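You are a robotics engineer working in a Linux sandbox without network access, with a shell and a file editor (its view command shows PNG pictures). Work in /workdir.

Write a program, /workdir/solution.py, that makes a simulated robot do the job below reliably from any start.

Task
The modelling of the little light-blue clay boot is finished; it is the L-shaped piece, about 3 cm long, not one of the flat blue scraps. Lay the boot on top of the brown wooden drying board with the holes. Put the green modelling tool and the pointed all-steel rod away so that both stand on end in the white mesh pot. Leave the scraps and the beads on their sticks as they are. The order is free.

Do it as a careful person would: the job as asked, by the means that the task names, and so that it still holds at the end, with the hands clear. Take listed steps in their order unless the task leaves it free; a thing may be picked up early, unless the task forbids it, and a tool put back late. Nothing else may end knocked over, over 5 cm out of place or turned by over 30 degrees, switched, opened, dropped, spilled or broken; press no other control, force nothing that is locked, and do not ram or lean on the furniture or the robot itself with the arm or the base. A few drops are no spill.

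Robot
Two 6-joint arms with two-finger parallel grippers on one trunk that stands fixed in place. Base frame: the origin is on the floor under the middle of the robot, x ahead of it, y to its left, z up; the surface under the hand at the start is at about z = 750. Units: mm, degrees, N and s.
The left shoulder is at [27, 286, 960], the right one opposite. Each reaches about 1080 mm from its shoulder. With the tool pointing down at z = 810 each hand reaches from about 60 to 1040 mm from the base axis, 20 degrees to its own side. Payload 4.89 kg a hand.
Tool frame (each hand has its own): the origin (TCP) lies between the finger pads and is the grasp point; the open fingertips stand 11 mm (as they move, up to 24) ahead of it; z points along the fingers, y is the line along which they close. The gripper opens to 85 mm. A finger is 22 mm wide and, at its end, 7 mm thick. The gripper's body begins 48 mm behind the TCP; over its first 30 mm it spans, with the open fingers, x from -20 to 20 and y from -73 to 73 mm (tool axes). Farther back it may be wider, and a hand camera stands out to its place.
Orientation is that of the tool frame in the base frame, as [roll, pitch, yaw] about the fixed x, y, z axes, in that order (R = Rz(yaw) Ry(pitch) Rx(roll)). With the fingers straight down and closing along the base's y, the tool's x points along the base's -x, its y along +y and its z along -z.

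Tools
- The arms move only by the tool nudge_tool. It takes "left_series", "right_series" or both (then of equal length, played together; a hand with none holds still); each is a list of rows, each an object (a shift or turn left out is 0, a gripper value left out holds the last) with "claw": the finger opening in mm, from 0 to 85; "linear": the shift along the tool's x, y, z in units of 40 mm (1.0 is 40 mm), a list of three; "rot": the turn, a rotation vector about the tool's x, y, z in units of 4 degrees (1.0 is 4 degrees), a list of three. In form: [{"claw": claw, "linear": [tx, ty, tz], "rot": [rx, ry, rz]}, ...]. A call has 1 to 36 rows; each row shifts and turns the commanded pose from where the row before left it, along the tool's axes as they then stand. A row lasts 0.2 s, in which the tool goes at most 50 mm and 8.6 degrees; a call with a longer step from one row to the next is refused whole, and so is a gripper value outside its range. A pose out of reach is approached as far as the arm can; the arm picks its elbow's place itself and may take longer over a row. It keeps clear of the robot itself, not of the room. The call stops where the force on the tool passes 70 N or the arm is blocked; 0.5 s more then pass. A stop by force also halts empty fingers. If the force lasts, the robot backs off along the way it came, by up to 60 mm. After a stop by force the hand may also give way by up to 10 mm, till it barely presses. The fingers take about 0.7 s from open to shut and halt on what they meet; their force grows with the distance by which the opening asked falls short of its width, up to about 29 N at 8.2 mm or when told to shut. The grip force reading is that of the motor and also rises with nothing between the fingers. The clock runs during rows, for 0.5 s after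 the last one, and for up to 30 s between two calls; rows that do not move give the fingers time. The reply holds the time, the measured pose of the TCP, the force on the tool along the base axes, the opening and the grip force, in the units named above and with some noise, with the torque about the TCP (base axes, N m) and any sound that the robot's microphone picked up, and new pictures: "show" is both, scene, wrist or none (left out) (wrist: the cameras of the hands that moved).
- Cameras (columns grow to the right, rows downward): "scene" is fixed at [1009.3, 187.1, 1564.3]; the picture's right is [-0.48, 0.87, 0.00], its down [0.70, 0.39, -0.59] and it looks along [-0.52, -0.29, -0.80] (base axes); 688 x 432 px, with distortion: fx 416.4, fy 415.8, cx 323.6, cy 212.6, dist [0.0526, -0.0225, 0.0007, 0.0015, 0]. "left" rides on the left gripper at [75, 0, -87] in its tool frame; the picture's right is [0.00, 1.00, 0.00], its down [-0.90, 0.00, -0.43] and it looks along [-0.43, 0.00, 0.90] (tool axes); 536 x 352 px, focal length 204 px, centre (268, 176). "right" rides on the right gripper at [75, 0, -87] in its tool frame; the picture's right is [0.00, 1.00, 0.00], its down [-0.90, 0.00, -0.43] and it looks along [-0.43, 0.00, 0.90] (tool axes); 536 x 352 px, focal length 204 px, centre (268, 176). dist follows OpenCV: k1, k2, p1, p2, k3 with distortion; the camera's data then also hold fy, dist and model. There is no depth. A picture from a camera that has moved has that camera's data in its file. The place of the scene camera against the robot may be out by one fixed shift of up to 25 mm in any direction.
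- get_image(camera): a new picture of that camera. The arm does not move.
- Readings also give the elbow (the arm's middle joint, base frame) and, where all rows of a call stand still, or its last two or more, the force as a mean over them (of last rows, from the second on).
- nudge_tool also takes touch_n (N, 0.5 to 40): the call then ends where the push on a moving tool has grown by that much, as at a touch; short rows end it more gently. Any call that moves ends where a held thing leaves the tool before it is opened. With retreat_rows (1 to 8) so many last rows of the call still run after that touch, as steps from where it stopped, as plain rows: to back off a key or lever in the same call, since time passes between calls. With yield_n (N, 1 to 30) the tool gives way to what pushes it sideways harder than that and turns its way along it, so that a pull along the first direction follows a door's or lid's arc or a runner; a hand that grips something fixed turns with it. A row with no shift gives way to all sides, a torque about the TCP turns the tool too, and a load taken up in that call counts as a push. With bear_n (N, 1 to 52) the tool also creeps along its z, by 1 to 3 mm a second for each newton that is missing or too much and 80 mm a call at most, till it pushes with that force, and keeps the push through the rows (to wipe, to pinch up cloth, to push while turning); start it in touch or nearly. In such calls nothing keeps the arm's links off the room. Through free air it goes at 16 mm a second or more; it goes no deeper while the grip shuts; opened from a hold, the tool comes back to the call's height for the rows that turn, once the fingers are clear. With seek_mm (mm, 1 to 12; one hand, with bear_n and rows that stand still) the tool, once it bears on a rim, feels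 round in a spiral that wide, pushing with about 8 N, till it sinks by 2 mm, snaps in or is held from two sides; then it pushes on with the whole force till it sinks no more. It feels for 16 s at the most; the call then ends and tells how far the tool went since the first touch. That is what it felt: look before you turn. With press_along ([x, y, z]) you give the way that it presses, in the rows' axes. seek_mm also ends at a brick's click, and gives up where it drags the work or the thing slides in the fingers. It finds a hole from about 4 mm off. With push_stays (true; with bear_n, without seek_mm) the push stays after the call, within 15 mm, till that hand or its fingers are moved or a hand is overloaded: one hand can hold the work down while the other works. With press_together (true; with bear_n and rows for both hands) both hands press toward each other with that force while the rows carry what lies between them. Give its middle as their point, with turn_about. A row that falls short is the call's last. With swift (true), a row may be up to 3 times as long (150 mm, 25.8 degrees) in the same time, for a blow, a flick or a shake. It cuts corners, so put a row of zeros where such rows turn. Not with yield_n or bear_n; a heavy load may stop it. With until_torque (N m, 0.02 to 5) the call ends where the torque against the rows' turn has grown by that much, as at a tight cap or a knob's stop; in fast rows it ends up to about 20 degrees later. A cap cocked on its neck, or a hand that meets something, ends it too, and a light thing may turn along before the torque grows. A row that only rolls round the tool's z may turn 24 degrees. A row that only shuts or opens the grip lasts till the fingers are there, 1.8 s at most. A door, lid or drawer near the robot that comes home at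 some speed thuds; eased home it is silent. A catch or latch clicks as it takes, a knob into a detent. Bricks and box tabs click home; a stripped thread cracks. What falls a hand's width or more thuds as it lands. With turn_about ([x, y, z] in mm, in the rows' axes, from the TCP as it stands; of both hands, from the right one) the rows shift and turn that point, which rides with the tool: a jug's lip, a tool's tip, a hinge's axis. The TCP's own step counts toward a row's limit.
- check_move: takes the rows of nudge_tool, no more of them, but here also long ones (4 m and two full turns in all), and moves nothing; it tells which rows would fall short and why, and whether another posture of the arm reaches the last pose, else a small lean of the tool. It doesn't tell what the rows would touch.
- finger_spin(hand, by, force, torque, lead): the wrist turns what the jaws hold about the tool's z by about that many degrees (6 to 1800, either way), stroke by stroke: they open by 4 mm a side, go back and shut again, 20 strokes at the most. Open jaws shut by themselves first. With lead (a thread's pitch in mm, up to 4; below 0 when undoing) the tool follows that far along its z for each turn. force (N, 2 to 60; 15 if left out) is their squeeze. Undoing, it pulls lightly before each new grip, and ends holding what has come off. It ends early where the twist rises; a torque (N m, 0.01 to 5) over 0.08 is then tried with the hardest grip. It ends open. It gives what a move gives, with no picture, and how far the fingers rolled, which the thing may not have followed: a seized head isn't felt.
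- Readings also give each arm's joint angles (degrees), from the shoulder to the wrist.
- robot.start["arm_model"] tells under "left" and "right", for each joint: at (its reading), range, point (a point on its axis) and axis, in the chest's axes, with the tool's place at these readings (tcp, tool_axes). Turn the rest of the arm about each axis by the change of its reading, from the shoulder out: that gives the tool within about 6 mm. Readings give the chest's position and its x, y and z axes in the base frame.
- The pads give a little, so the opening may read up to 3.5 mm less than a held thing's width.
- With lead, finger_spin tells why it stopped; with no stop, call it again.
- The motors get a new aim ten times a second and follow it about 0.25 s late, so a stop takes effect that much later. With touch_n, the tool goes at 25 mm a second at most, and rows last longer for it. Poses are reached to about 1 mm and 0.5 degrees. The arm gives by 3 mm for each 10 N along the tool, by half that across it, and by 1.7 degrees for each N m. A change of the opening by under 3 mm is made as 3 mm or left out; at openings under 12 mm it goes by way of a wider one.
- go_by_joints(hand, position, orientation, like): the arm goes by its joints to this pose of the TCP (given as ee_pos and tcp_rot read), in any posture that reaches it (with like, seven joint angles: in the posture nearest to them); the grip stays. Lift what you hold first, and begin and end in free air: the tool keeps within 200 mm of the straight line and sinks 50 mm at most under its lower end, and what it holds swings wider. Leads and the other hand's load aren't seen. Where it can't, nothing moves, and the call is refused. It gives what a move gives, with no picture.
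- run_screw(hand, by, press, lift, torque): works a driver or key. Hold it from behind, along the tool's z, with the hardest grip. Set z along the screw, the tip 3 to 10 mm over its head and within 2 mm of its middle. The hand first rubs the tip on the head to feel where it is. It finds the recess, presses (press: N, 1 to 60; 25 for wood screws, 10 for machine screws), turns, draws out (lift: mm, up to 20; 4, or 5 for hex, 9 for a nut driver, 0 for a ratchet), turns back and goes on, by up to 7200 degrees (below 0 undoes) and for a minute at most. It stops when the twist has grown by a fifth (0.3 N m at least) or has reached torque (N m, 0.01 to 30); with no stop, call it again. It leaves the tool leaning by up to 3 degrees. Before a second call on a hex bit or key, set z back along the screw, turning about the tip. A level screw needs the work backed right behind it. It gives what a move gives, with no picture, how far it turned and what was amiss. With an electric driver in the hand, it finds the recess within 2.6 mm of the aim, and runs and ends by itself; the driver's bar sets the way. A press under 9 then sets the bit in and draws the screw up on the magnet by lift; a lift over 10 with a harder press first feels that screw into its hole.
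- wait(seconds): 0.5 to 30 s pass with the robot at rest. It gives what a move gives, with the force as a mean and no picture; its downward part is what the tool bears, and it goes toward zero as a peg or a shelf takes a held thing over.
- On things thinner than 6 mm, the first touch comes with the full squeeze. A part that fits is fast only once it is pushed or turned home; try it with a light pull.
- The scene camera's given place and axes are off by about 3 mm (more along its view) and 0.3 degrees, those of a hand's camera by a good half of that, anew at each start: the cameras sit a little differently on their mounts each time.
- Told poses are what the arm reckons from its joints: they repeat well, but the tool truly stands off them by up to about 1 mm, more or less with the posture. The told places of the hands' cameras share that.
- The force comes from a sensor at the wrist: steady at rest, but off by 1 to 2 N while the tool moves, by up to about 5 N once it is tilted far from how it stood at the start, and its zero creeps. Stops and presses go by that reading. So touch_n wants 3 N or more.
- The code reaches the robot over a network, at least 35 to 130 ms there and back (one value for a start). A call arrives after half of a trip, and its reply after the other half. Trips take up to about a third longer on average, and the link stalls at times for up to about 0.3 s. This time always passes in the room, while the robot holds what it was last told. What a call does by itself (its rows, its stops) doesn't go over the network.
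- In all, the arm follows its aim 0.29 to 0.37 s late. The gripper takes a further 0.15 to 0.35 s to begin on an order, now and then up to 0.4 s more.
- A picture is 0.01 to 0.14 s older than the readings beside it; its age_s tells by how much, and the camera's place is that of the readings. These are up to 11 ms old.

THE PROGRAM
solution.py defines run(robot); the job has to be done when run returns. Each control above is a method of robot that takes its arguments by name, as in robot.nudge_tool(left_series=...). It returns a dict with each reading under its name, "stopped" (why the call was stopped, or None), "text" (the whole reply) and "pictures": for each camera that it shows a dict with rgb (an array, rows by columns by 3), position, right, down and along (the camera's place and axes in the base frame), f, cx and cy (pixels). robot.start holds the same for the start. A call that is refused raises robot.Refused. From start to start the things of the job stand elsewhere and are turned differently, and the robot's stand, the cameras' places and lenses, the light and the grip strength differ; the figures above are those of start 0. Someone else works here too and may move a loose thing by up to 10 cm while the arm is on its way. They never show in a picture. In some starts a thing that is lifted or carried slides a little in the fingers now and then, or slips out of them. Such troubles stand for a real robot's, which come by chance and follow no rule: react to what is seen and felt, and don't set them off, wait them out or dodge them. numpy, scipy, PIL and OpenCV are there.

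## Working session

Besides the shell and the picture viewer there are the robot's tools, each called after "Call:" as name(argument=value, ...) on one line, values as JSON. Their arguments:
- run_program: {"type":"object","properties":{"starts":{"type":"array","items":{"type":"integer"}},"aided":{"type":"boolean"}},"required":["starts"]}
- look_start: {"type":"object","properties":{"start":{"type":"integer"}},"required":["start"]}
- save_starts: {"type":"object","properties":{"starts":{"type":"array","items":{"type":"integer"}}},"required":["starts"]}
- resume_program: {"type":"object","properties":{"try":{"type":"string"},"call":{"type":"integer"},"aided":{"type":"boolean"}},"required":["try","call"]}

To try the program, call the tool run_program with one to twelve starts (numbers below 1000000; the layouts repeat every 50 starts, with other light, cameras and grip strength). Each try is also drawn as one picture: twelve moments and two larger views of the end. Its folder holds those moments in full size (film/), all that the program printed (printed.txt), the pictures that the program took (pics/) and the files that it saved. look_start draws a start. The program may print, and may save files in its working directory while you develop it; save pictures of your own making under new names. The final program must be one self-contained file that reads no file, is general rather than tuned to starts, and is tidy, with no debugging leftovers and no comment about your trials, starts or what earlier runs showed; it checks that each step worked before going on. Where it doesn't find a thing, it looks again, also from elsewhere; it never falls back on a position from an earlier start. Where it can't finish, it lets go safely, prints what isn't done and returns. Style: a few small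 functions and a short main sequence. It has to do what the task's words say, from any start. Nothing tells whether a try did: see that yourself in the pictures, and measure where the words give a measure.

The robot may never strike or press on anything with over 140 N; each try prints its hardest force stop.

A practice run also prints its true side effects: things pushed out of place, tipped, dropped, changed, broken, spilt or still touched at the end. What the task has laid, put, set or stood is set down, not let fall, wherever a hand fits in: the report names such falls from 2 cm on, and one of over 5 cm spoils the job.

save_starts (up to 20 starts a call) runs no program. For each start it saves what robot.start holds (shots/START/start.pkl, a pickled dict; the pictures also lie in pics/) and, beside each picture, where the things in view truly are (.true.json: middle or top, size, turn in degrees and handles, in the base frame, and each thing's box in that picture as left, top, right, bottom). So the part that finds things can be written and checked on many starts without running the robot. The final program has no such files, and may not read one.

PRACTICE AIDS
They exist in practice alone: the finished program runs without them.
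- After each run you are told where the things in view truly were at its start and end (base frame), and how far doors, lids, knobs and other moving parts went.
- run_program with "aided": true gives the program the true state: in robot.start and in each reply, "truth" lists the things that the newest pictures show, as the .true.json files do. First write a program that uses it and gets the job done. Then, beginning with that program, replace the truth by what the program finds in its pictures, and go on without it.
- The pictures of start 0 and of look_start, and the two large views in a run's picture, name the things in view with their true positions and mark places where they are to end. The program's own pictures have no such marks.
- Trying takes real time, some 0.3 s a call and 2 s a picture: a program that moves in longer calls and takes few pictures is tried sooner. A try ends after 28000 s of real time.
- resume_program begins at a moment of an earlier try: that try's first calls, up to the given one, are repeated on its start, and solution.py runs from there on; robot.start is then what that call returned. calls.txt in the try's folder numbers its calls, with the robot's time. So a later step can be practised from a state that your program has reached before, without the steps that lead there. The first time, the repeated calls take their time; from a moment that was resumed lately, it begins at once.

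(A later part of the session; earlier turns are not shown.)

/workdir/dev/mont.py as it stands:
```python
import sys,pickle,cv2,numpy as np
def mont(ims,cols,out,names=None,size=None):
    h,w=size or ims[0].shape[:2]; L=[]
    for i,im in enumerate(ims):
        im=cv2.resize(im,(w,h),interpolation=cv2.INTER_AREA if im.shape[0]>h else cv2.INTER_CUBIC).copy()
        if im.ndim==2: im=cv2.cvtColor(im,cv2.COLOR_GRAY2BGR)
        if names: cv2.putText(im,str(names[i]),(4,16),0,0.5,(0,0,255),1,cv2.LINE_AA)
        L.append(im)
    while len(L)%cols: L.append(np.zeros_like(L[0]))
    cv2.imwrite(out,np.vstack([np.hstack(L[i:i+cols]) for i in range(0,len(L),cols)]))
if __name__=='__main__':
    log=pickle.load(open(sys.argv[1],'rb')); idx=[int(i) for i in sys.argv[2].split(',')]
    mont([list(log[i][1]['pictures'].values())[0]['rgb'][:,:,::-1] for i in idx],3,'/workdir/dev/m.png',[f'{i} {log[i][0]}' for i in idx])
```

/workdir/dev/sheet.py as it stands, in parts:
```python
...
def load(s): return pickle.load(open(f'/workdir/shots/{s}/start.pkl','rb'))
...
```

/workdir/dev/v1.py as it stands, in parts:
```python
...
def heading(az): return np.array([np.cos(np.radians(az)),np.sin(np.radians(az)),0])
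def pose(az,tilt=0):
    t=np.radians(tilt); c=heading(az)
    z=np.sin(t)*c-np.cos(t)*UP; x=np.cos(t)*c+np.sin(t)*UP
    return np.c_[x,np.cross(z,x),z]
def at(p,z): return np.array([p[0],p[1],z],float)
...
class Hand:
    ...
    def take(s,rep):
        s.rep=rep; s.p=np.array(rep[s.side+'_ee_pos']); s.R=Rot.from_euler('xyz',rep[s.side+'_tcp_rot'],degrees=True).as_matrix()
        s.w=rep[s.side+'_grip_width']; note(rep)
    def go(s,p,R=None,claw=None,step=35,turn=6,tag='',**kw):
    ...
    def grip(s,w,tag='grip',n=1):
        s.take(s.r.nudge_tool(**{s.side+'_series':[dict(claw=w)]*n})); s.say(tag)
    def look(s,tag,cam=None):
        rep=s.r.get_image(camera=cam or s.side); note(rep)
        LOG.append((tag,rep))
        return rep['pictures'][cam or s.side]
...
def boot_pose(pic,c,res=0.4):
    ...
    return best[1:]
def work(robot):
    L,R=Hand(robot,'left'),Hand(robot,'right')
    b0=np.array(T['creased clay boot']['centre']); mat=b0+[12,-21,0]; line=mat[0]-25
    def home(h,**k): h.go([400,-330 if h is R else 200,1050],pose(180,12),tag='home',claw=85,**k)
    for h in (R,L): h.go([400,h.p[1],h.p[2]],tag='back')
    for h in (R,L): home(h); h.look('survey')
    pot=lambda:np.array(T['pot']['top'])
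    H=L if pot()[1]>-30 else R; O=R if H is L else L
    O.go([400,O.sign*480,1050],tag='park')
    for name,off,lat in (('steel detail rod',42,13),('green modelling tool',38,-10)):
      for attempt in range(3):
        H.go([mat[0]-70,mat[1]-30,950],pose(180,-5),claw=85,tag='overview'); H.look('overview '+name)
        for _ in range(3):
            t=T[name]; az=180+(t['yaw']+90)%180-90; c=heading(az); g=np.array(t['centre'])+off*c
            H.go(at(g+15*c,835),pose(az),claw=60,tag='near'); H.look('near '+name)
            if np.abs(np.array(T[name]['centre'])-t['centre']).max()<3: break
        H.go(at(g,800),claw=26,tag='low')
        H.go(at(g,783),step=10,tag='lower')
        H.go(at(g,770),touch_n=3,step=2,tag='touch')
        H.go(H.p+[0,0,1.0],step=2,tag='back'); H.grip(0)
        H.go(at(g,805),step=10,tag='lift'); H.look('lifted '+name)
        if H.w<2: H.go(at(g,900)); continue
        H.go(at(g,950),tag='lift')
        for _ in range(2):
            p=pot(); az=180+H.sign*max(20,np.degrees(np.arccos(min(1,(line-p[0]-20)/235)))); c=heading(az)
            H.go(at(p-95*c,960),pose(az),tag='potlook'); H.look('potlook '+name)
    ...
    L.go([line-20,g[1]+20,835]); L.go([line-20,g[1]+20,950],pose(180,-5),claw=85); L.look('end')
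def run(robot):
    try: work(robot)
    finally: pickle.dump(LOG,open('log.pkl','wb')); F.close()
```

```bash
cd /workdir; for s in 12 15; do echo == $s; tail -4 runs/007_start$s/trace.txt | cut -c1-230; done; for s in 1 8 2 24; do echo == $s; grep -A1 'boot fit\|^grip left' runs/007_start$s/trace.txt | grep 'boot fit\|^grip' | sed 's/np.float32//; s/.name.*centre.//; s/, .corners.*//; s/err None F \[[^]]*\]//' | cut -c1-130; done; python3 - <<'E'
import sys; sys.path.insert(0,'dev')
from mont import *
ims=[];N=[]
for s in (1,8,2,24):
    log=pickle.load(open(f'runs/007_start{s}/log.pkl','rb'))
    L=[(t,r) for t,r in log if t in('at boot','lifted boot')]
    L+=[L[-1]]*(6-len(L))
    for t,r in L: ims.append(list(r['pictures'].values())[0]['rgb'][150:225,218:318,::-1]); N.append(f'{s} {t} {r["left_grip_width"]}')
mont(ims,6,'dev/m.png',N,size=(188,250))
E
```

```text
== 12
     truth steel detail rod [480. 146. 965.] 43.0 80
overpot left t 31.4 p [ 488.1  153.9 1012.3] err [ 0.1 -0.3  0. ] F [0.4, 0.5, -2.6] w 7.3 g 19.6  
     truth steel detail rod [487. 140. 814.] 19.0 79
in left t 34.0 p [487.9 153.5 968.2] err [-0.1 -0.7 70.9] F [0.7, 0.3, -1.9] w 0.0 g 14.6 stopped in row 4 (left hand): the held thing left the tool; the commanded pose is now the measured one ['heard: thud']
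== 15
     truth steel detail rod [ 282. -257.  968.] -20.0 103
overpot right t 45.3 p [ 290.8 -260.1 1013.8] err [ 0.3 -0.6  1.5] F [-0.6, 0.1, -1.6] w 7.7 g 26.0  
     truth steel detail rod [ 275. -276.  815.] -10.0 58
in right t 46.8 p [ 290.8 -260.1  994.3] err [ 0.3 -0.6 97. ] F [-0.7, 0.6, -0.4] w 0.0 g 20.2 stopped in row 2 (right hand): the held thing left the tool; the commanded pose is now the measured one ['heard: thud']
== 1
   boot fit ((0.7670293), array([651.8, -73.2, 758. ]), 32) {: [653.0, -78.0, 758.0]
   boot fit ((0.7578575), array([651.8, -73.2, 758. ]), 34) {: [653.0, -78.0, 758.0]
grip left t 99.2 p [665.1 -64.2 779.1]  w 10.5 g 0.0  
grip left t 102.8 p [664.8 -63.9 814.4]  w 59.7 g 0.1  
   boot fit ((0.77599126), array([651.4, -73.6, 758. ]), 34) {: [653.0, -78.0, 758.0]
   boot fit ((0.76047754), array([651.4, -73.2, 758. ]), 34) {: [653.0, -78.0, 758.0]
grip left t 109.7 p [665.  -64.6 778.9]  w 9.7 g 0.0  
grip left t 113.4 p [664.6 -63.7 814.7]  w 59.7 g 0.0  
   boot fit ((0.59416175), array([650.4, -71.4, 758. ]), 34) {: [650.0, -77.0, 758.0]
   boot fit ((0.577948), array([650.8, -71. , 758. ]), 34) {: [650.0, -77.0, 758.0]
grip left t 120.3 p [664.  -62.1 779.2]  w 9.7 g 0.0  
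grip left t 124.0 p [664.4 -62.3 815.2]  w 59.9 g 0.0  
grip left t 130.3 p [730.9  17.2 803.8]  w 24.0 g 0.1  
== 8
   boot fit ((0.76185817), array([650.6, -72.4, 758. ]), 34) {: [653.0, -78.0, 758.0]
   boot fit ((0.7668832), array([651. , -72.4, 758. ]), 32) {: [653.0, -78.0, 758.0]
grip left t 97.4 p [665.  -64.  778.8]  w 10.3 g 0.0  
grip left t 100.9 p [664.5 -63.7 814.5]  w 60.7 g 0.1  
   boot fit ((0.7461007), array([650.2, -72. , 758. ]), 36) {: [653.0, -78.0, 758.0]
   boot fit ((0.7495092), array([650.6, -72. , 758. ]), 36) {: [653.0, -78.0, 758.0]
grip left t 107.7 p [663.8 -62.6 779.2]  w 9.6 g 0.0  
grip left t 111.2 p [663.8 -62.5 815.3]  w 60.0 g 0.1  
   boot fit ((0.56201583), array([649. , -68.4, 758. ]), 28) {: [649.0, -76.0, 758.0]
   boot fit ((0.57263184), array([649.4, -67.6, 758. ]), 20) {: [649.0, -76.0, 758.0]
grip left t 118.1 p [665.  -63.  778.8]  w 10.1 g 0.0  
grip left t 121.6 p [664.1 -61.6 815.2]  w 60.5 g 0.1  
grip left t 128.1 p [731.2  16.6 803.9]  w 24.5 g 0.1  
== 2
   boot fit ((0.70125127), array([601. , -22.8, 758. ]), 34) {: [603.0, -28.0, 758.0]
   boot fit ((0.69306636), array([600.6, -22.8, 758. ]), 34) {: [603.0, -28.0, 758.0]
grip left t 93.5 p [614.  -13.9 778.8]  w 10.4 g 0.1  
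grip left t 96.8 p [613.8 -13.8 814.7]  w 60.0 g 0.0  
   boot fit ((0.7144244), array([599.6, -24.4, 758. ]), 46) {: [602.0, -30.0, 758.0]
   boot fit ((0.71832186), array([599.2, -24.4, 758. ]), 46) {: [602.0, -30.0, 758.0]
grip left t 103.2 p [610.7 -12.8 779.3]  w 9.6 g 0.0  
grip left t 106.9 p [610.  -13.5 814.5]  w 60.3 g 0.0  
   boot fit ((0.7142677), array([599.2, -23.8, 758. ]), 46) {: [602.0, -29.0, 758.0]
   boot fit ((0.71819013), array([598.4, -24.2, 758. ]), 46) {: [602.0, -29.0, 758.0]
grip left t 113.6 p [610.4 -12.8 778.3]  w 8.7 g 0.1  
grip left t 121.4 p [681.   66.3 804.1]  w 24.1 g 0.1  
== 24
   boot fit ((0.8227121), array([650.6, -23.2, 758. ]), 32) {: [653.0, -28.0, 758.0]
   boot fit ((0.8163842), array([650.6, -23.2, 758. ]), 32) {: [653.0, -28.0, 758.0]
grip left t 95.5 p [664.7 -14.8 779.2]  w 10.5 g 0.1  
grip left t 99.2 p [664.1 -14.5 814.8]  w 60.3 g 0.0  
   boot fit ((0.80677444), array([649.2, -23.2, 758. ]), 40) {: [652.0, -28.0, 758.0]
   boot fit ((0.8107636), array([649.2, -23.6, 758. ]), 40) {: [652.0, -28.0, 758.0]
grip left t 105.9 p [661.4 -14.1 778.6]  w 9.3 g 0.1  
grip left t 113.6 p [730.2  66.7 804.6]  w 24.3 g 0.0  Traceback (most recent call last):
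  File "<stdin>", line 8, in <module>
KeyError: 'left_grip_width'
```

View /workdir/dev/m.png

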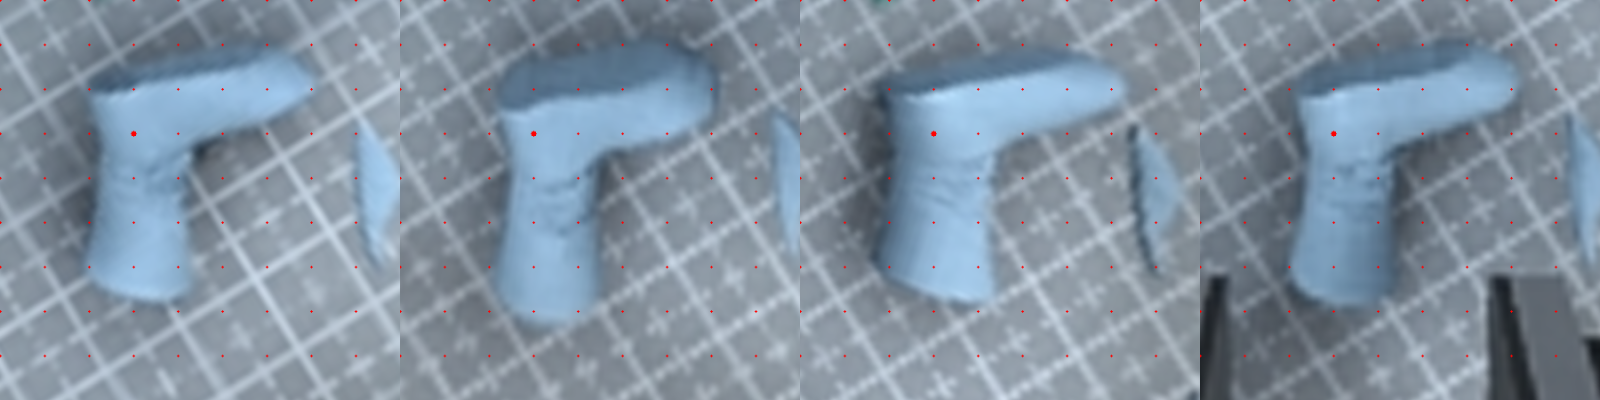

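```bash
cd /workdir; for s in 12 15 1 2 8 24; do echo == $s; grep -m12 'truth steel\|^grip\|^overpot\|^potlook' runs/007_start$s/trace.txt | sed 's/ err.*\] w/ w/' | cut -c1-100; done | head -64; python3 - <<'E'
import sys; sys.path.insert(0,'dev')
from mont import *
ims=[];N=[]
for s in (1,8,2,24):
    log=pickle.load(open(f'runs/007_start{s}/log.pkl','rb'))
    L=[(t,r) for t,r in log if t in('at boot','lifted boot')]
    L+=[L[-1]]*(6-len(L))
    for t,r in L: ims.append(list(r['pictures'].values())[0]['rgb'][150:225,218:318,::-1]); N.append(f'{s} {t}')
print(r.keys())
mont(ims,6,'dev/m.png',N,size=(188,250))
E
```

```text
== 12
     truth steel detail rod [ 694. -120.  756.] 36.0 1
grip left t 21.6 p [ 660.2 -144.5  778.1] w 7.3 g 19.5  
     truth steel detail rod [ 693. -121.  783.] 36.0 2
     truth steel detail rod [ 695. -121.  929.] 36.0 2
     truth steel detail rod [597. 234. 937.] 42.0 5
potlook left t 27.9 p [565.  206.2 960.4] w 7.3 g 19.5  
     truth steel detail rod [480. 146. 965.] 43.0 80
overpot left t 31.4 p [ 488.1  153.9 1012.3] w 7.3 g 19.6  
     truth steel detail rod [487. 140. 814.] 19.0 79
== 15
     truth steel detail rod [594.  30. 756.] 36.0 1
grip right t 22.2 p [560.2   5.4 777.7] w 7.2 g 25.8  
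     truth steel detail rod [583.  40. 756.] 37.0 152
grip right t 35.9 p [551.   14.4 777.8] w 7.7 g 25.5  
     truth steel detail rod [582.  40. 784.] 38.0 158
     truth steel detail rod [582.  39. 928.] 38.0 158
     truth steel detail rod [ 411. -317.  939.] -20.0 158
potlook right t 41.9 p [ 373.2 -302.9  960.1] w 7.7 g 26.0  
     truth steel detail rod [ 282. -257.  968.] -20.0 103
overpot right t 45.3 p [ 290.8 -260.1 1013.8] w 7.7 g 26.0  
     truth steel detail rod [ 275. -276.  815.] -10.0 58
== 1
     truth steel detail rod [ 644. -170.  756.] 36.0 1
grip right t 22.4 p [ 610.  -194.   777.8] w 7.3 g 20.0  
     truth steel detail rod [ 643. -171.  784.] 36.0 1
     truth steel detail rod [ 643. -171.  928.] 36.0 2
     truth steel detail rod [ 498. -598.  937.] -21.0 2
potlook right t 28.8 p [ 459.4 -583.4  959. ] w 7.3 g 19.8  
     truth steel detail rod [ 369. -536.  967.] -22.0 75
overpot right t 32.3 p [ 377.3 -538.9 1012.8] w 7.3 g 19.2  
     truth steel detail rod [ 368. -536.  851.] -21.0 76
     truth steel detail rod [ 369. -536.  826.] -20.0 75
     truth steel detail rod [ 362. -543.  815.] -8.0 58
grip right t 42.3 p [ 377.2 -539.2  871.8] w 45.1 g 0.0  
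== 2
     truth steel detail rod [ 594. -120.  756.] 36.0 1
grip right t 20.5 p [ 559.9 -144.4  777.8] w 7.2 g 41.3  
     truth steel detail rod [ 594. -121.  783.] 36.0 1
     truth steel detail rod [ 593. -120.  929.] 36.0 1
     truth steel detail rod [ 417. -128.  938.] -20.0 2
potlook right t 26.4 p [ 377.5 -113.5  960. ] w 7.2 g 41.6  
     truth steel detail rod [286. -65. 966.] -19.0 75
overpot right t 29.8 p [ 294.3  -68.7 1012.2] w 7.2 g 41.4  
     truth steel detail rod [287. -66. 851.] -18.0 75
     truth steel detail rod [287. -67. 826.] -20.0 75
     truth steel detail rod [280. -77. 814.] 0.0 59
grip right t 39.2 p [294.6 -69.6 872.1] w 44.7 g 0.1  
== 8
     truth steel detail rod [ 644. -170.  756.] 36.0 1
grip right t 21.5 p [ 610.  -194.7  776.9] w 7.2 g 32.1  
     truth steel detail rod [ 644. -170.  785.] 36.0 1
     truth steel detail rod [ 644. -170.  929.] 36.0 1
     truth steel detail rod [ 559. -354.  939.] -51.0 1
potlook right t 28.4 p [ 532.9 -321.   959.9] w 7.2 g 31.2  
     truth steel detail rod [ 479. -234.  967.] -51.0 75
overpot right t 31.8 p [ 484.6 -240.3 1012.2] w 7.2 g 31.6  
     truth steel detail rod [ 479. -233.  852.] -51.0 75
     truth steel detail rod [ 480. -233.  826.] -49.0 74
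     truth steel detail rod [ 465. -243.  814.] -30.0 62
grip right t 41.6 p [ 485.1 -240.2  871.2] w 44.9 g 0.0  
== 24
     truth steel detail rod [ 644. -120.  756.] 36.0 1
grip right t 19.7 p [ 609.6 -145.3  777. ] w 7.2 g 33.2  
dict_keys(['stopped', 'text', 'taken', 'truth', 'pictures'])
```

View /workdir/dev/m.png

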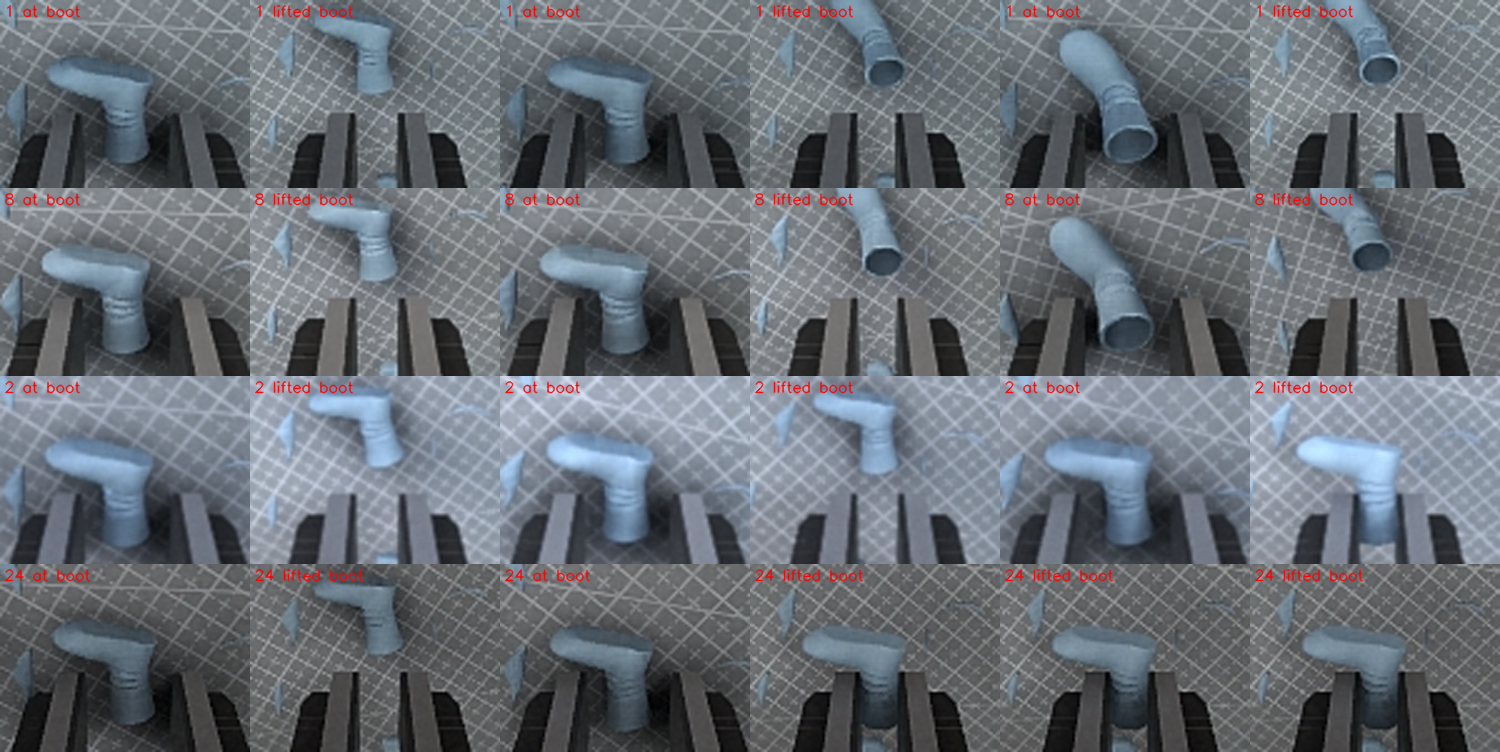

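```bash
cd /workdir; sed -n '14,32p' runs/007_start15/trace.txt | cut -c1-200; python3 - <<'E'
import sys; sys.path.insert(0,'dev')
from mont import *
ims=[];N=[]
for s in (12,15):
    log=pickle.load(open(f'runs/007_start{s}/log.pkl','rb'))
    L=[(t,r) for t,r in log if t.split()[0] in('lifted','potlook','overpot')]
    for t,r in L: ims.append(list(r['pictures'].values())[0]['rgb'][140:340,208:328,::-1]); N.append(f'{s} {t[:8]}')
mont(ims,7,'dev/m.png',N,size=(400,240))
print(log[3][1]['text'],log[3][1]['taken'])
E
```

```text
lower right t 18.0 p [560.3   5.4 782.7] err [ 0.3  0.1 -0.3] F [0.0, -0.2, 0.3] w 25.9 g 0.1  
touch right t 19.8 p [560.    5.5 777. ] err [-0.   0.2  7. ] F [0.1, 0.2, 0.7] w 26.4 g 0.0 stopped in row 6 (right hand): the force on the tool changed by as much as was asked; the commanded pose no
back right t 20.7 p [560.1   5.4 777.7] err [ 0.1 -0.1 -0.3] F [-0.2, 0.0, -0.3] w 26.4 g 0.0  
grip right t 22.2 p [560.2   5.4 777.7] err None F [-0.1, 0.0, -0.2] w 7.2 g 25.8  
     truth steel detail rod [583.  40. 756.] 37.0 152
lift right t 23.8 p [560.    5.2 805. ] err [-0.  -0.1  0. ] F [-0.1, 0.0, -0.9] w 0.0 g 19.7 stopped in row 3 (right hand): the held thing left the tool; the commanded pose is now the measured one 
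 right t 25.2 p [559.5   5.  900.2] err [-0.5 -0.3  0.2] F [-0.3, -0.2, -0.8] w 0.0 g 19.7  
overview right t 27.3 p [545.6  71.4 950.4] err [0.6 0.4 0.4] F [0.2, -0.8, -0.3] w 85.2 g 0.1  
near right t 29.5 p [538.5   5.3 835.1] err [0.4 0.4 0.1] F [0.4, 0.0, -0.2] w 60.0 g 0.0  
low right t 30.7 p [549.4  13.6 800.1] err [-0.5 -0.5  0.1] F [-0.3, -0.2, 0.0] w 25.9 g 0.1  
lower right t 31.8 p [550.1  13.9 782.7] err [ 0.2 -0.2 -0.3] F [0.0, -0.3, 0.1] w 25.9 g 0.2  
touch right t 33.5 p [550.1  13.7 776.9] err [ 0.2 -0.4  6.9] F [0.3, -0.1, 0.5] w 25.9 g 0.1 stopped in row 5 (right hand): the force on the tool changed by as much as was asked; the commanded pose n
back right t 34.4 p [550.2  13.8 777.8] err [ 0.1  0.1 -0.1] F [0.0, -0.1, 0.0] w 25.9 g 0.0  
grip right t 35.9 p [551.   14.4 777.8] err None F [0.4, -0.5, 0.3] w 7.7 g 25.5  
     truth steel detail rod [582.  40. 784.] 38.0 158
lift right t 37.2 p [549.4  14.4 805.1] err [-0.5  0.3  0.1] F [0.1, -0.1, -1.3] w 7.7 g 25.5  
     truth steel detail rod [582.  39. 928.] 38.0 158
lift right t 39.0 p [549.4  14.2 949.8] err [-0.5  0.1 -0.2] F [0.2, 0.3, -0.9] w 7.7 g 25.7  
     truth steel detail rod [ 411. -317.  939.] -20.0 158
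taken 
```

View /workdir/dev/m.png

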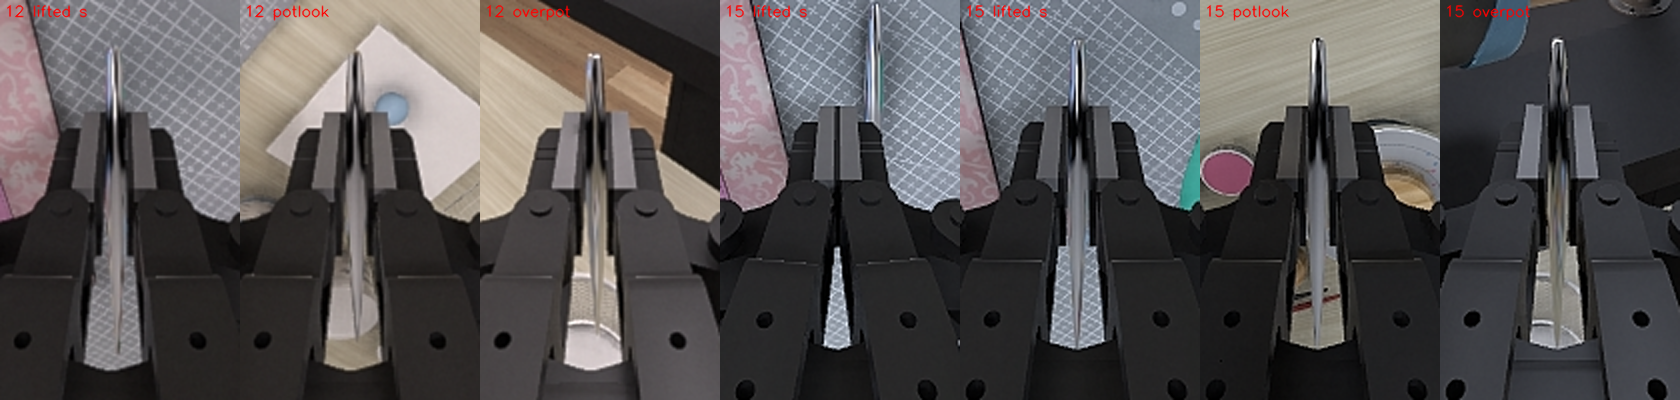

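```bash
cd /workdir
python3 - <<'E'
s=open('dev/v1.py').read()
a=s.index('def work(robot)'); b=s.index('def run(robot)')
new='''def work(robot):
    L,R=Hand(robot,'left'),Hand(robot,'right')
    b0=np.array(T['creased clay boot']['centre']); mat=b0+[12,-21,0]; line=mat[0]-25
    for h in (R,L): h.go([400,h.p[1],h.p[2]],tag='back')
    R.go([400,-480,1050])
    t=T['green modelling tool']; g=np.array(t['centre'])
    L.go(at(g,900),pose(217),claw=32); L.go(at(g,778),step=20); L.grip(0); L.go(at(g,790)); L.go(at(g+[-20,-25,0],790)); L.go(at(g+[-20,-25,0],779)); L.grip(32); L.go(at(g,815))
    b=np.array(T['creased clay boot']['centre'])
    for w in (24.5,23.5,22.5,21.5,20.5,19):
        L.go(at(b,800),pose(128),claw=50,tag='near'); pic=L.look('near %s'%w)
        o,yaw=boot_pose(pic,b); n=heading(yaw-8.5); g=o+6.2*n+3*heading(yaw-98.5)
        L.go(at(g,795),pose(yaw-8.5+90),claw=36,tag='over')
        L.go(at(g,779),step=6,tag='down')
        L.grip(w); w=L.w; L.look('grip %s'%w)
        L.go(at(g,787),step=4,tag='up'); L.go(at(g+[0,30,0],787)); L.go(at(g,787)); L.look('lifted %s'%w)
        L.go(at(g,779.3),step=4); L.grip(36); L.go(at(g,800)); b=np.array(T['creased clay boot']['centre'])
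    L.go(at(b,800),pose(128),claw=50,tag='near'); pic=L.look('near end')
'''
open('solution.py','w').write(s[:a]+new+s[b:])
E
```

```text
(no output)
```

Call:
run_program(starts=[1], aided=true)

```text
start 1: the program ran to its end; ended at 109 s after 91 calls; force stops 0; side effects: none; picture: runs/008_start1/film.png
truly, at the start (base frame, mm): creased clay boot middle [653.0, -78.0, 758.0]; wooden drying board middle [768.0, 56.0, 765.0], turned -108.0 degrees; green modelling tool middle [583.0, -128.0, 756.0], turned 37.0 degrees; steel detail rod middle [644.0, -170.0, 756.0], turned 36.0 degrees; large display base middle [600.0, -510.0, 802.0], turned -90.0 degrees; pink clay bead middle [770.0, 42.0, 837.0], turned -108.0 degrees; turntable plate middle [600.0, -510.0, 791.0], turned to -0.0 degrees (shut 0.0, open 360.0); beige clay bead middle [786.0, 88.0, 837.0], turned -108.0 degrees; tablet next key middle [657.0, -368.0, 852.0], slid to -0.0 (shut 0.0, open 1.0); pink bead stick middle [771.0, 42.0, 796.0], turned -108.0 degrees; modelling turntable middle [600.0, -510.0, 766.0], turned -90.0 degrees; beige bead stick middle [787.0, 89.0, 796.0], turned -108.0 degrees; tablet back key middle [645.0, -356.0, 827.0], slid to -0.0 (shut 0.0, open 1.0); pointed clay offcut middle [585.0, -29.0, 755.0]; oval clay offcut middle [698.0, -36.0, 755.0]; lid middle [850.0, -570.0, 960.0], turned -90.0 degrees
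truly, at the end (base frame, mm): creased clay boot middle [630.0, 40.0, 757.0]; wooden drying board middle [768.0, 56.0, 765.0], turned -108.0 degrees; green modelling tool middle [581.0, -125.0, 756.0], turned 35.0 degrees; pot top [371.0, -551.0, 754.0], turned 73.0 degrees; steel detail rod middle [644.0, -170.0, 756.0], turned 36.0 degrees; clay trimming middle [570.0, 70.0, 753.0], turned -90.0 degrees; clay trimming middle [549.0, 30.0, 754.0], turned -90.0 degrees; pointed clay offcut middle [585.0, -29.0, 755.0]; oval clay offcut middle [698.0, -36.0, 755.0]; pink bead stick middle [771.0, 42.0, 796.0], turned -108.0 degrees; pink clay bead middle [770.0, 42.0, 837.0], turned -108.0 degrees; clay trimming middle [674.0, -92.0, 754.0], turned -90.0 degrees; grey craft mat middle [665.0, -99.0, 751.0], turned -90.0 degrees; beige bead stick middle [787.0, 89.0, 796.0], turned -108.0 degrees; beige clay bead middle [786.0, 88.0, 837.0], turned -108.0 degrees; big clay offcut middle [652.0, -127.0, 755.0]
truly, parts that move: turntable plate turns from 0 (shut) to 360 (open) degrees: -0 at the start, -0 to -0 on the way, -0 at the end; tablet next key slides from 0 (shut) to 1 (open) mm: -0 at the start, -0 to -0 on the way, -0 at the end; tablet back key slides from 0 (shut) to 1 (open) mm: -0 at the start, -0 to -0 on the way, -0 at the end; tablet holder turns from 0 (shut) to -45 (open) degrees: 0.1 at the start, 0.1 to 0.1 on the way, 0.1 at the end; tablet case stand turns from 0 (shut) to -40 (open) degrees: 0 at the start, 0 to 0 on the way, 0 at the end
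```

```bash
cd /workdir; d=$(ls -d runs/* | tail -1); grep 'boot fit' $d/trace.txt | sed "s/np.float32//; s/.name.*centre.//" | cut -c1-220; python3 - $d <<'E'
import sys; sys.path.insert(0,'dev')
from mont import *
log=pickle.load(open(sys.argv[1]+'/log.pkl','rb'))
L=[log[3*i+j] for j in range(3) for i in range(7) if 3*i+j<len(log)]
L.insert(13,L[12])
mont([list(r['pictures'].values())[0]['rgb'][165:250,223:313,::-1] for t,r in L],7,'dev/m.png',[t for t,r in L],size=(217,230))
E
```

```text
   boot fit ((0.8321337), array([651.8, -73.6, 758. ]), 34) {: [653.0, -78.0, 758.0], 'corners': [[657.0, -92.0, 760.0], [659.0, -67.0, 761.0], [645.0, -71.0, 760.0], [653.0, -91.0, 759.0]], 'top_z': 764.0}
   boot fit ((0.8267827), array([645.8, -46. , 758. ]), 38) {: [647.0, -50.0, 758.0], 'corners': [[653.0, -64.0, 760.0], [649.0, -38.0, 757.0], [639.0, -45.0, 760.0], [649.0, -63.0, 759.0]], 'top_z': 764.0}
   boot fit ((0.83541214), array([637.2, -20.6, 758. ]), 46) {: [640.0, -25.0, 759.0], 'corners': [[647.0, -37.0, 760.0], [640.0, -12.0, 757.0], [630.0, -20.0, 760.0], [643.0, -37.0, 759.0]], 'top_z': 764.0}
   boot fit ((0.8343937), array([630. ,   2.6, 758. ]), 50) {: [632.0, -1.0, 758.0], 'corners': [[640.0, -13.0, 760.0], [634.0, 11.0, 762.0], [623.0, 3.0, 760.0], [636.0, -13.0, 759.0]], 'top_z': 764.0}
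   boot fit ((0.8211562), array([622.2,  23.6, 758. ]), 56) {: [625.0, 20.0, 758.0], 'corners': [[635.0, 9.0, 760.0], [623.0, 33.0, 757.0], [616.0, 23.0, 760.0], [631.0, 9.0, 759.0]], 'top_z': 764.0}
   boot fit ((0.7358914), array([621. ,  23.8, 758. ]), 56) {: [623.0, 19.0, 758.0], 'corners': [[633.0, 7.0, 754.0], [626.0, 32.0, 760.0], [614.0, 23.0, 759.0], [622.0, 7.0, 755.0]], 'top_z': 764.0}
```

View /workdir/dev/m.png

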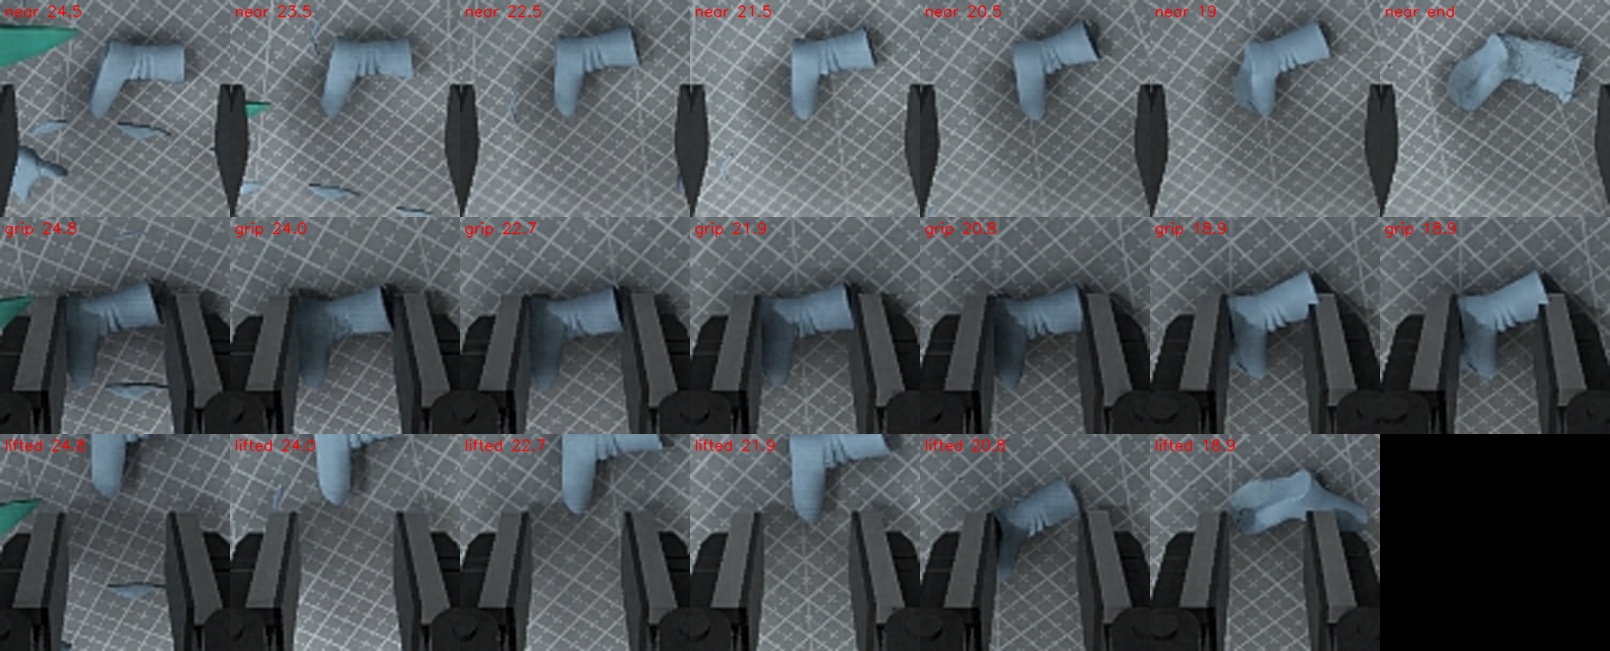

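```bash
cd /workdir; python3 - <<'E'
s=open('dev/v1.py').read()
a=s.index('def work(robot)'); b=s.index('def run(robot)')
new='''def work(robot):
    L,R=Hand(robot,'left'),Hand(robot,'right')
    for h in (R,L): h.go([400,h.p[1],h.p[2]],tag='back')
    out=open('grip.txt','w')
    def rows(ws,move=False):
        L.take(robot.nudge_tool(left_series=[dict(claw=w,linear=[0.003*move,0,0]) for w in ws])); return L.w
    def avg(): 
        return [robot.wait(seconds=0.5)['left_grip_width'] for _ in range(2)]
    for a in (22,16,13):
        r=[]
        for i in range(7):
            rows([30]); rows([a]); w=rows([9]); r.append([w]+avg())
        print('from',a,r,file=out)
    for a in (85,70,55,40,30,22):
        r=[]
        for i in range(3):
            rows([a]); w=rows([9],True); r.append([w]+avg()[:1])
        print('moving from',a,r,file=out)
    r=[]
    for i in range(6):
        rows([22]); w=rows(np.linspace(21,9,13).tolist(),True); r.append([w]+avg()[:1])
    print('ramp',r,file=out)
    r=[]
    for w in (10,9.5,9,8.5,8,9):
        r.append((w,rows([w])))
    print('small',r,file=out)
    out.close()
'''
open('solution.py','w').write(s[:a]+new+s[b:])
E
```

```text
(no output)
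```

Call:
run_program(starts=[8], aided=true)

```text
start 8: the program ran to its end; ended at 283 s after 209 calls; force stops 0; side effects: none; picture: runs/009_start8/film.png
truly, at the start (base frame, mm): creased clay boot middle [653.0, -78.0, 758.0]; wooden drying board middle [768.0, 56.0, 765.0], turned -108.0 degrees; green modelling tool middle [583.0, -128.0, 756.0], turned 37.0 degrees; pot top [473.0, -247.0, 754.0], turned -90.0 degrees; steel detail rod middle [644.0, -170.0, 756.0], turned 36.0 degrees; tablet next key middle [657.0, -368.0, 852.0], slid to -0.0 (shut 0.0, open 1.0); lamp head middle [752.0, -190.0, 1115.0], turned to 15.0 degrees (shut 0.0, open 30.0); tablet back key middle [645.0, -356.0, 827.0], slid to -0.0 (shut 0.0, open 1.0); white tablet middle [708.0, -294.0, 818.0], turned -136.0 degrees; tablet holder middle [711.0, -297.0, 817.0], turned to 0.1 degrees (shut 0.0, open -45.0); lid middle [850.0, -570.0, 960.0], turned -90.0 degrees; tablet case stand middle [724.0, -311.0, 794.0], turned to 0.0 degrees (shut 0.0, open -40.0); tablet power key middle [627.0, -337.0, 787.0], slid to -0.0 (shut 0.0, open 1.0); large display base middle [600.0, -510.0, 802.0], turned -90.0 degrees; rinse glass middle [765.0, -475.0, 792.0], turned -90.0 degrees; bead jar lid middle [880.0, -465.0, 834.0], turned -90.0 degrees
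truly, at the end (base frame, mm): creased clay boot middle [653.0, -78.0, 758.0]; wooden drying board middle [768.0, 56.0, 765.0], turned -108.0 degrees; green modelling tool middle [583.0, -128.0, 756.0], turned 37.0 degrees; pot top [473.0, -247.0, 754.0], turned -90.0 degrees; steel detail rod middle [644.0, -170.0, 756.0], turned 36.0 degrees; brush pot middle [473.0, -247.0, 799.0], turned -90.0 degrees; bead bowl middle [540.0, -390.0, 767.0], turned -90.0 degrees; tablet next key middle [657.0, -368.0, 852.0], slid to -0.0 (shut 0.0, open 1.0); tablet back key middle [645.0, -356.0, 827.0], slid to -0.0 (shut 0.0, open 1.0); large display base middle [600.0, -510.0, 802.0], turned -90.0 degrees; tablet power key middle [627.0, -337.0, 787.0], slid to -0.0 (shut 0.0, open 1.0); turntable plate middle [600.0, -510.0, 791.0], turned to -0.0 degrees (shut 0.0, open 360.0); blue clay ball middle [565.0, 235.0, 769.0]; modelling turntable middle [600.0, -510.0, 766.0], turned -90.0 degrees; white work tile middle [595.0, 260.0, 753.0], turned -88.0 degrees; pointed clay offcut middle [585.0, -29.0, 755.0]
truly, parts that move: tablet next key slides from 0 (shut) to 1 (open) mm: -0 at the start, -0 to -0 on the way, -0 at the end; lamp head turns from 0 (shut) to 30 (open) degrees: 15 at the start, 15 to 15 on the way, 15 at the end; tablet back key slides from 0 (shut) to 1 (open) mm: -0 at the start, -0 to -0 on the way, -0 at the end; tablet holder turns from 0 (shut) to -45 (open) degrees: 0.1 at the start, 0.1 to 0.1 on the way, 0.1 at the end; tablet case stand turns from 0 (shut) to -40 (open) degrees: 0 at the start, 0 to 0 on the way, 0 at the end; tablet power key slides from 0 (shut) to 1 (open) mm: -0 at the start, -0 to -0 on the way, -0 at the end; turntable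 plate turns from 0 (shut) to 360 (open) degrees: -0 at the start, -0 to -0 on the way, -0 at the end
```

```bash
cd /workdir; d=$(ls -d runs/* | tail -1); cat $d/grip.txt
```

```text
from 22 [[10.1, 10.1, 10.1], [10.1, 10.1, 10.1], [10.1, 10.1, 10.1], [10.1, 10.1, 10.1], [7.9, 7.9, 7.9], [7.9, 7.9, 7.9], [8.4, 8.4, 8.4]]
from 16 [[8.9, 8.9, 8.9], [9.6, 9.6, 9.6], [9.6, 9.6, 9.6], [8.9, 8.9, 8.9], [10.1, 10.1, 10.1], [10.1, 10.1, 10.1], [7.9, 7.9, 7.9]]
from 13 [[7.9, 7.9, 7.9], [8.4, 8.4, 8.4], [8.9, 8.9, 8.9], [9.6, 9.6, 9.6], [9.6, 9.6, 9.6], [9.1, 9.1, 9.1], [8.4, 8.4, 8.4]]
moving from 85 [[8.9, 8.9], [9.6, 9.6], [9.6, 9.6]]
moving from 70 [[8.9, 8.9], [9.1, 9.1], [9.6, 9.6]]
moving from 55 [[9.1, 9.1], [9.6, 9.6], [9.6, 9.6]]
moving from 40 [[9.1, 9.1], [7.9, 7.9], [8.4, 8.4]]
moving from 30 [[8.4, 8.4], [9.1, 9.1], [7.9, 7.9]]
moving from 22 [[8.4, 8.4], [8.9, 8.9], [10.1, 10.1]]
ramp [[9.6, 9.6], [8.9, 8.9], [7.9, 7.9], [9.6, 9.6], [9.6, 9.6], [8.9, 8.9]]
small [(10, 8.9), (9.5, 8.9), (9, 8.9), (8.5, 8.9), (8, 8.9), (9, 8.9)]
```

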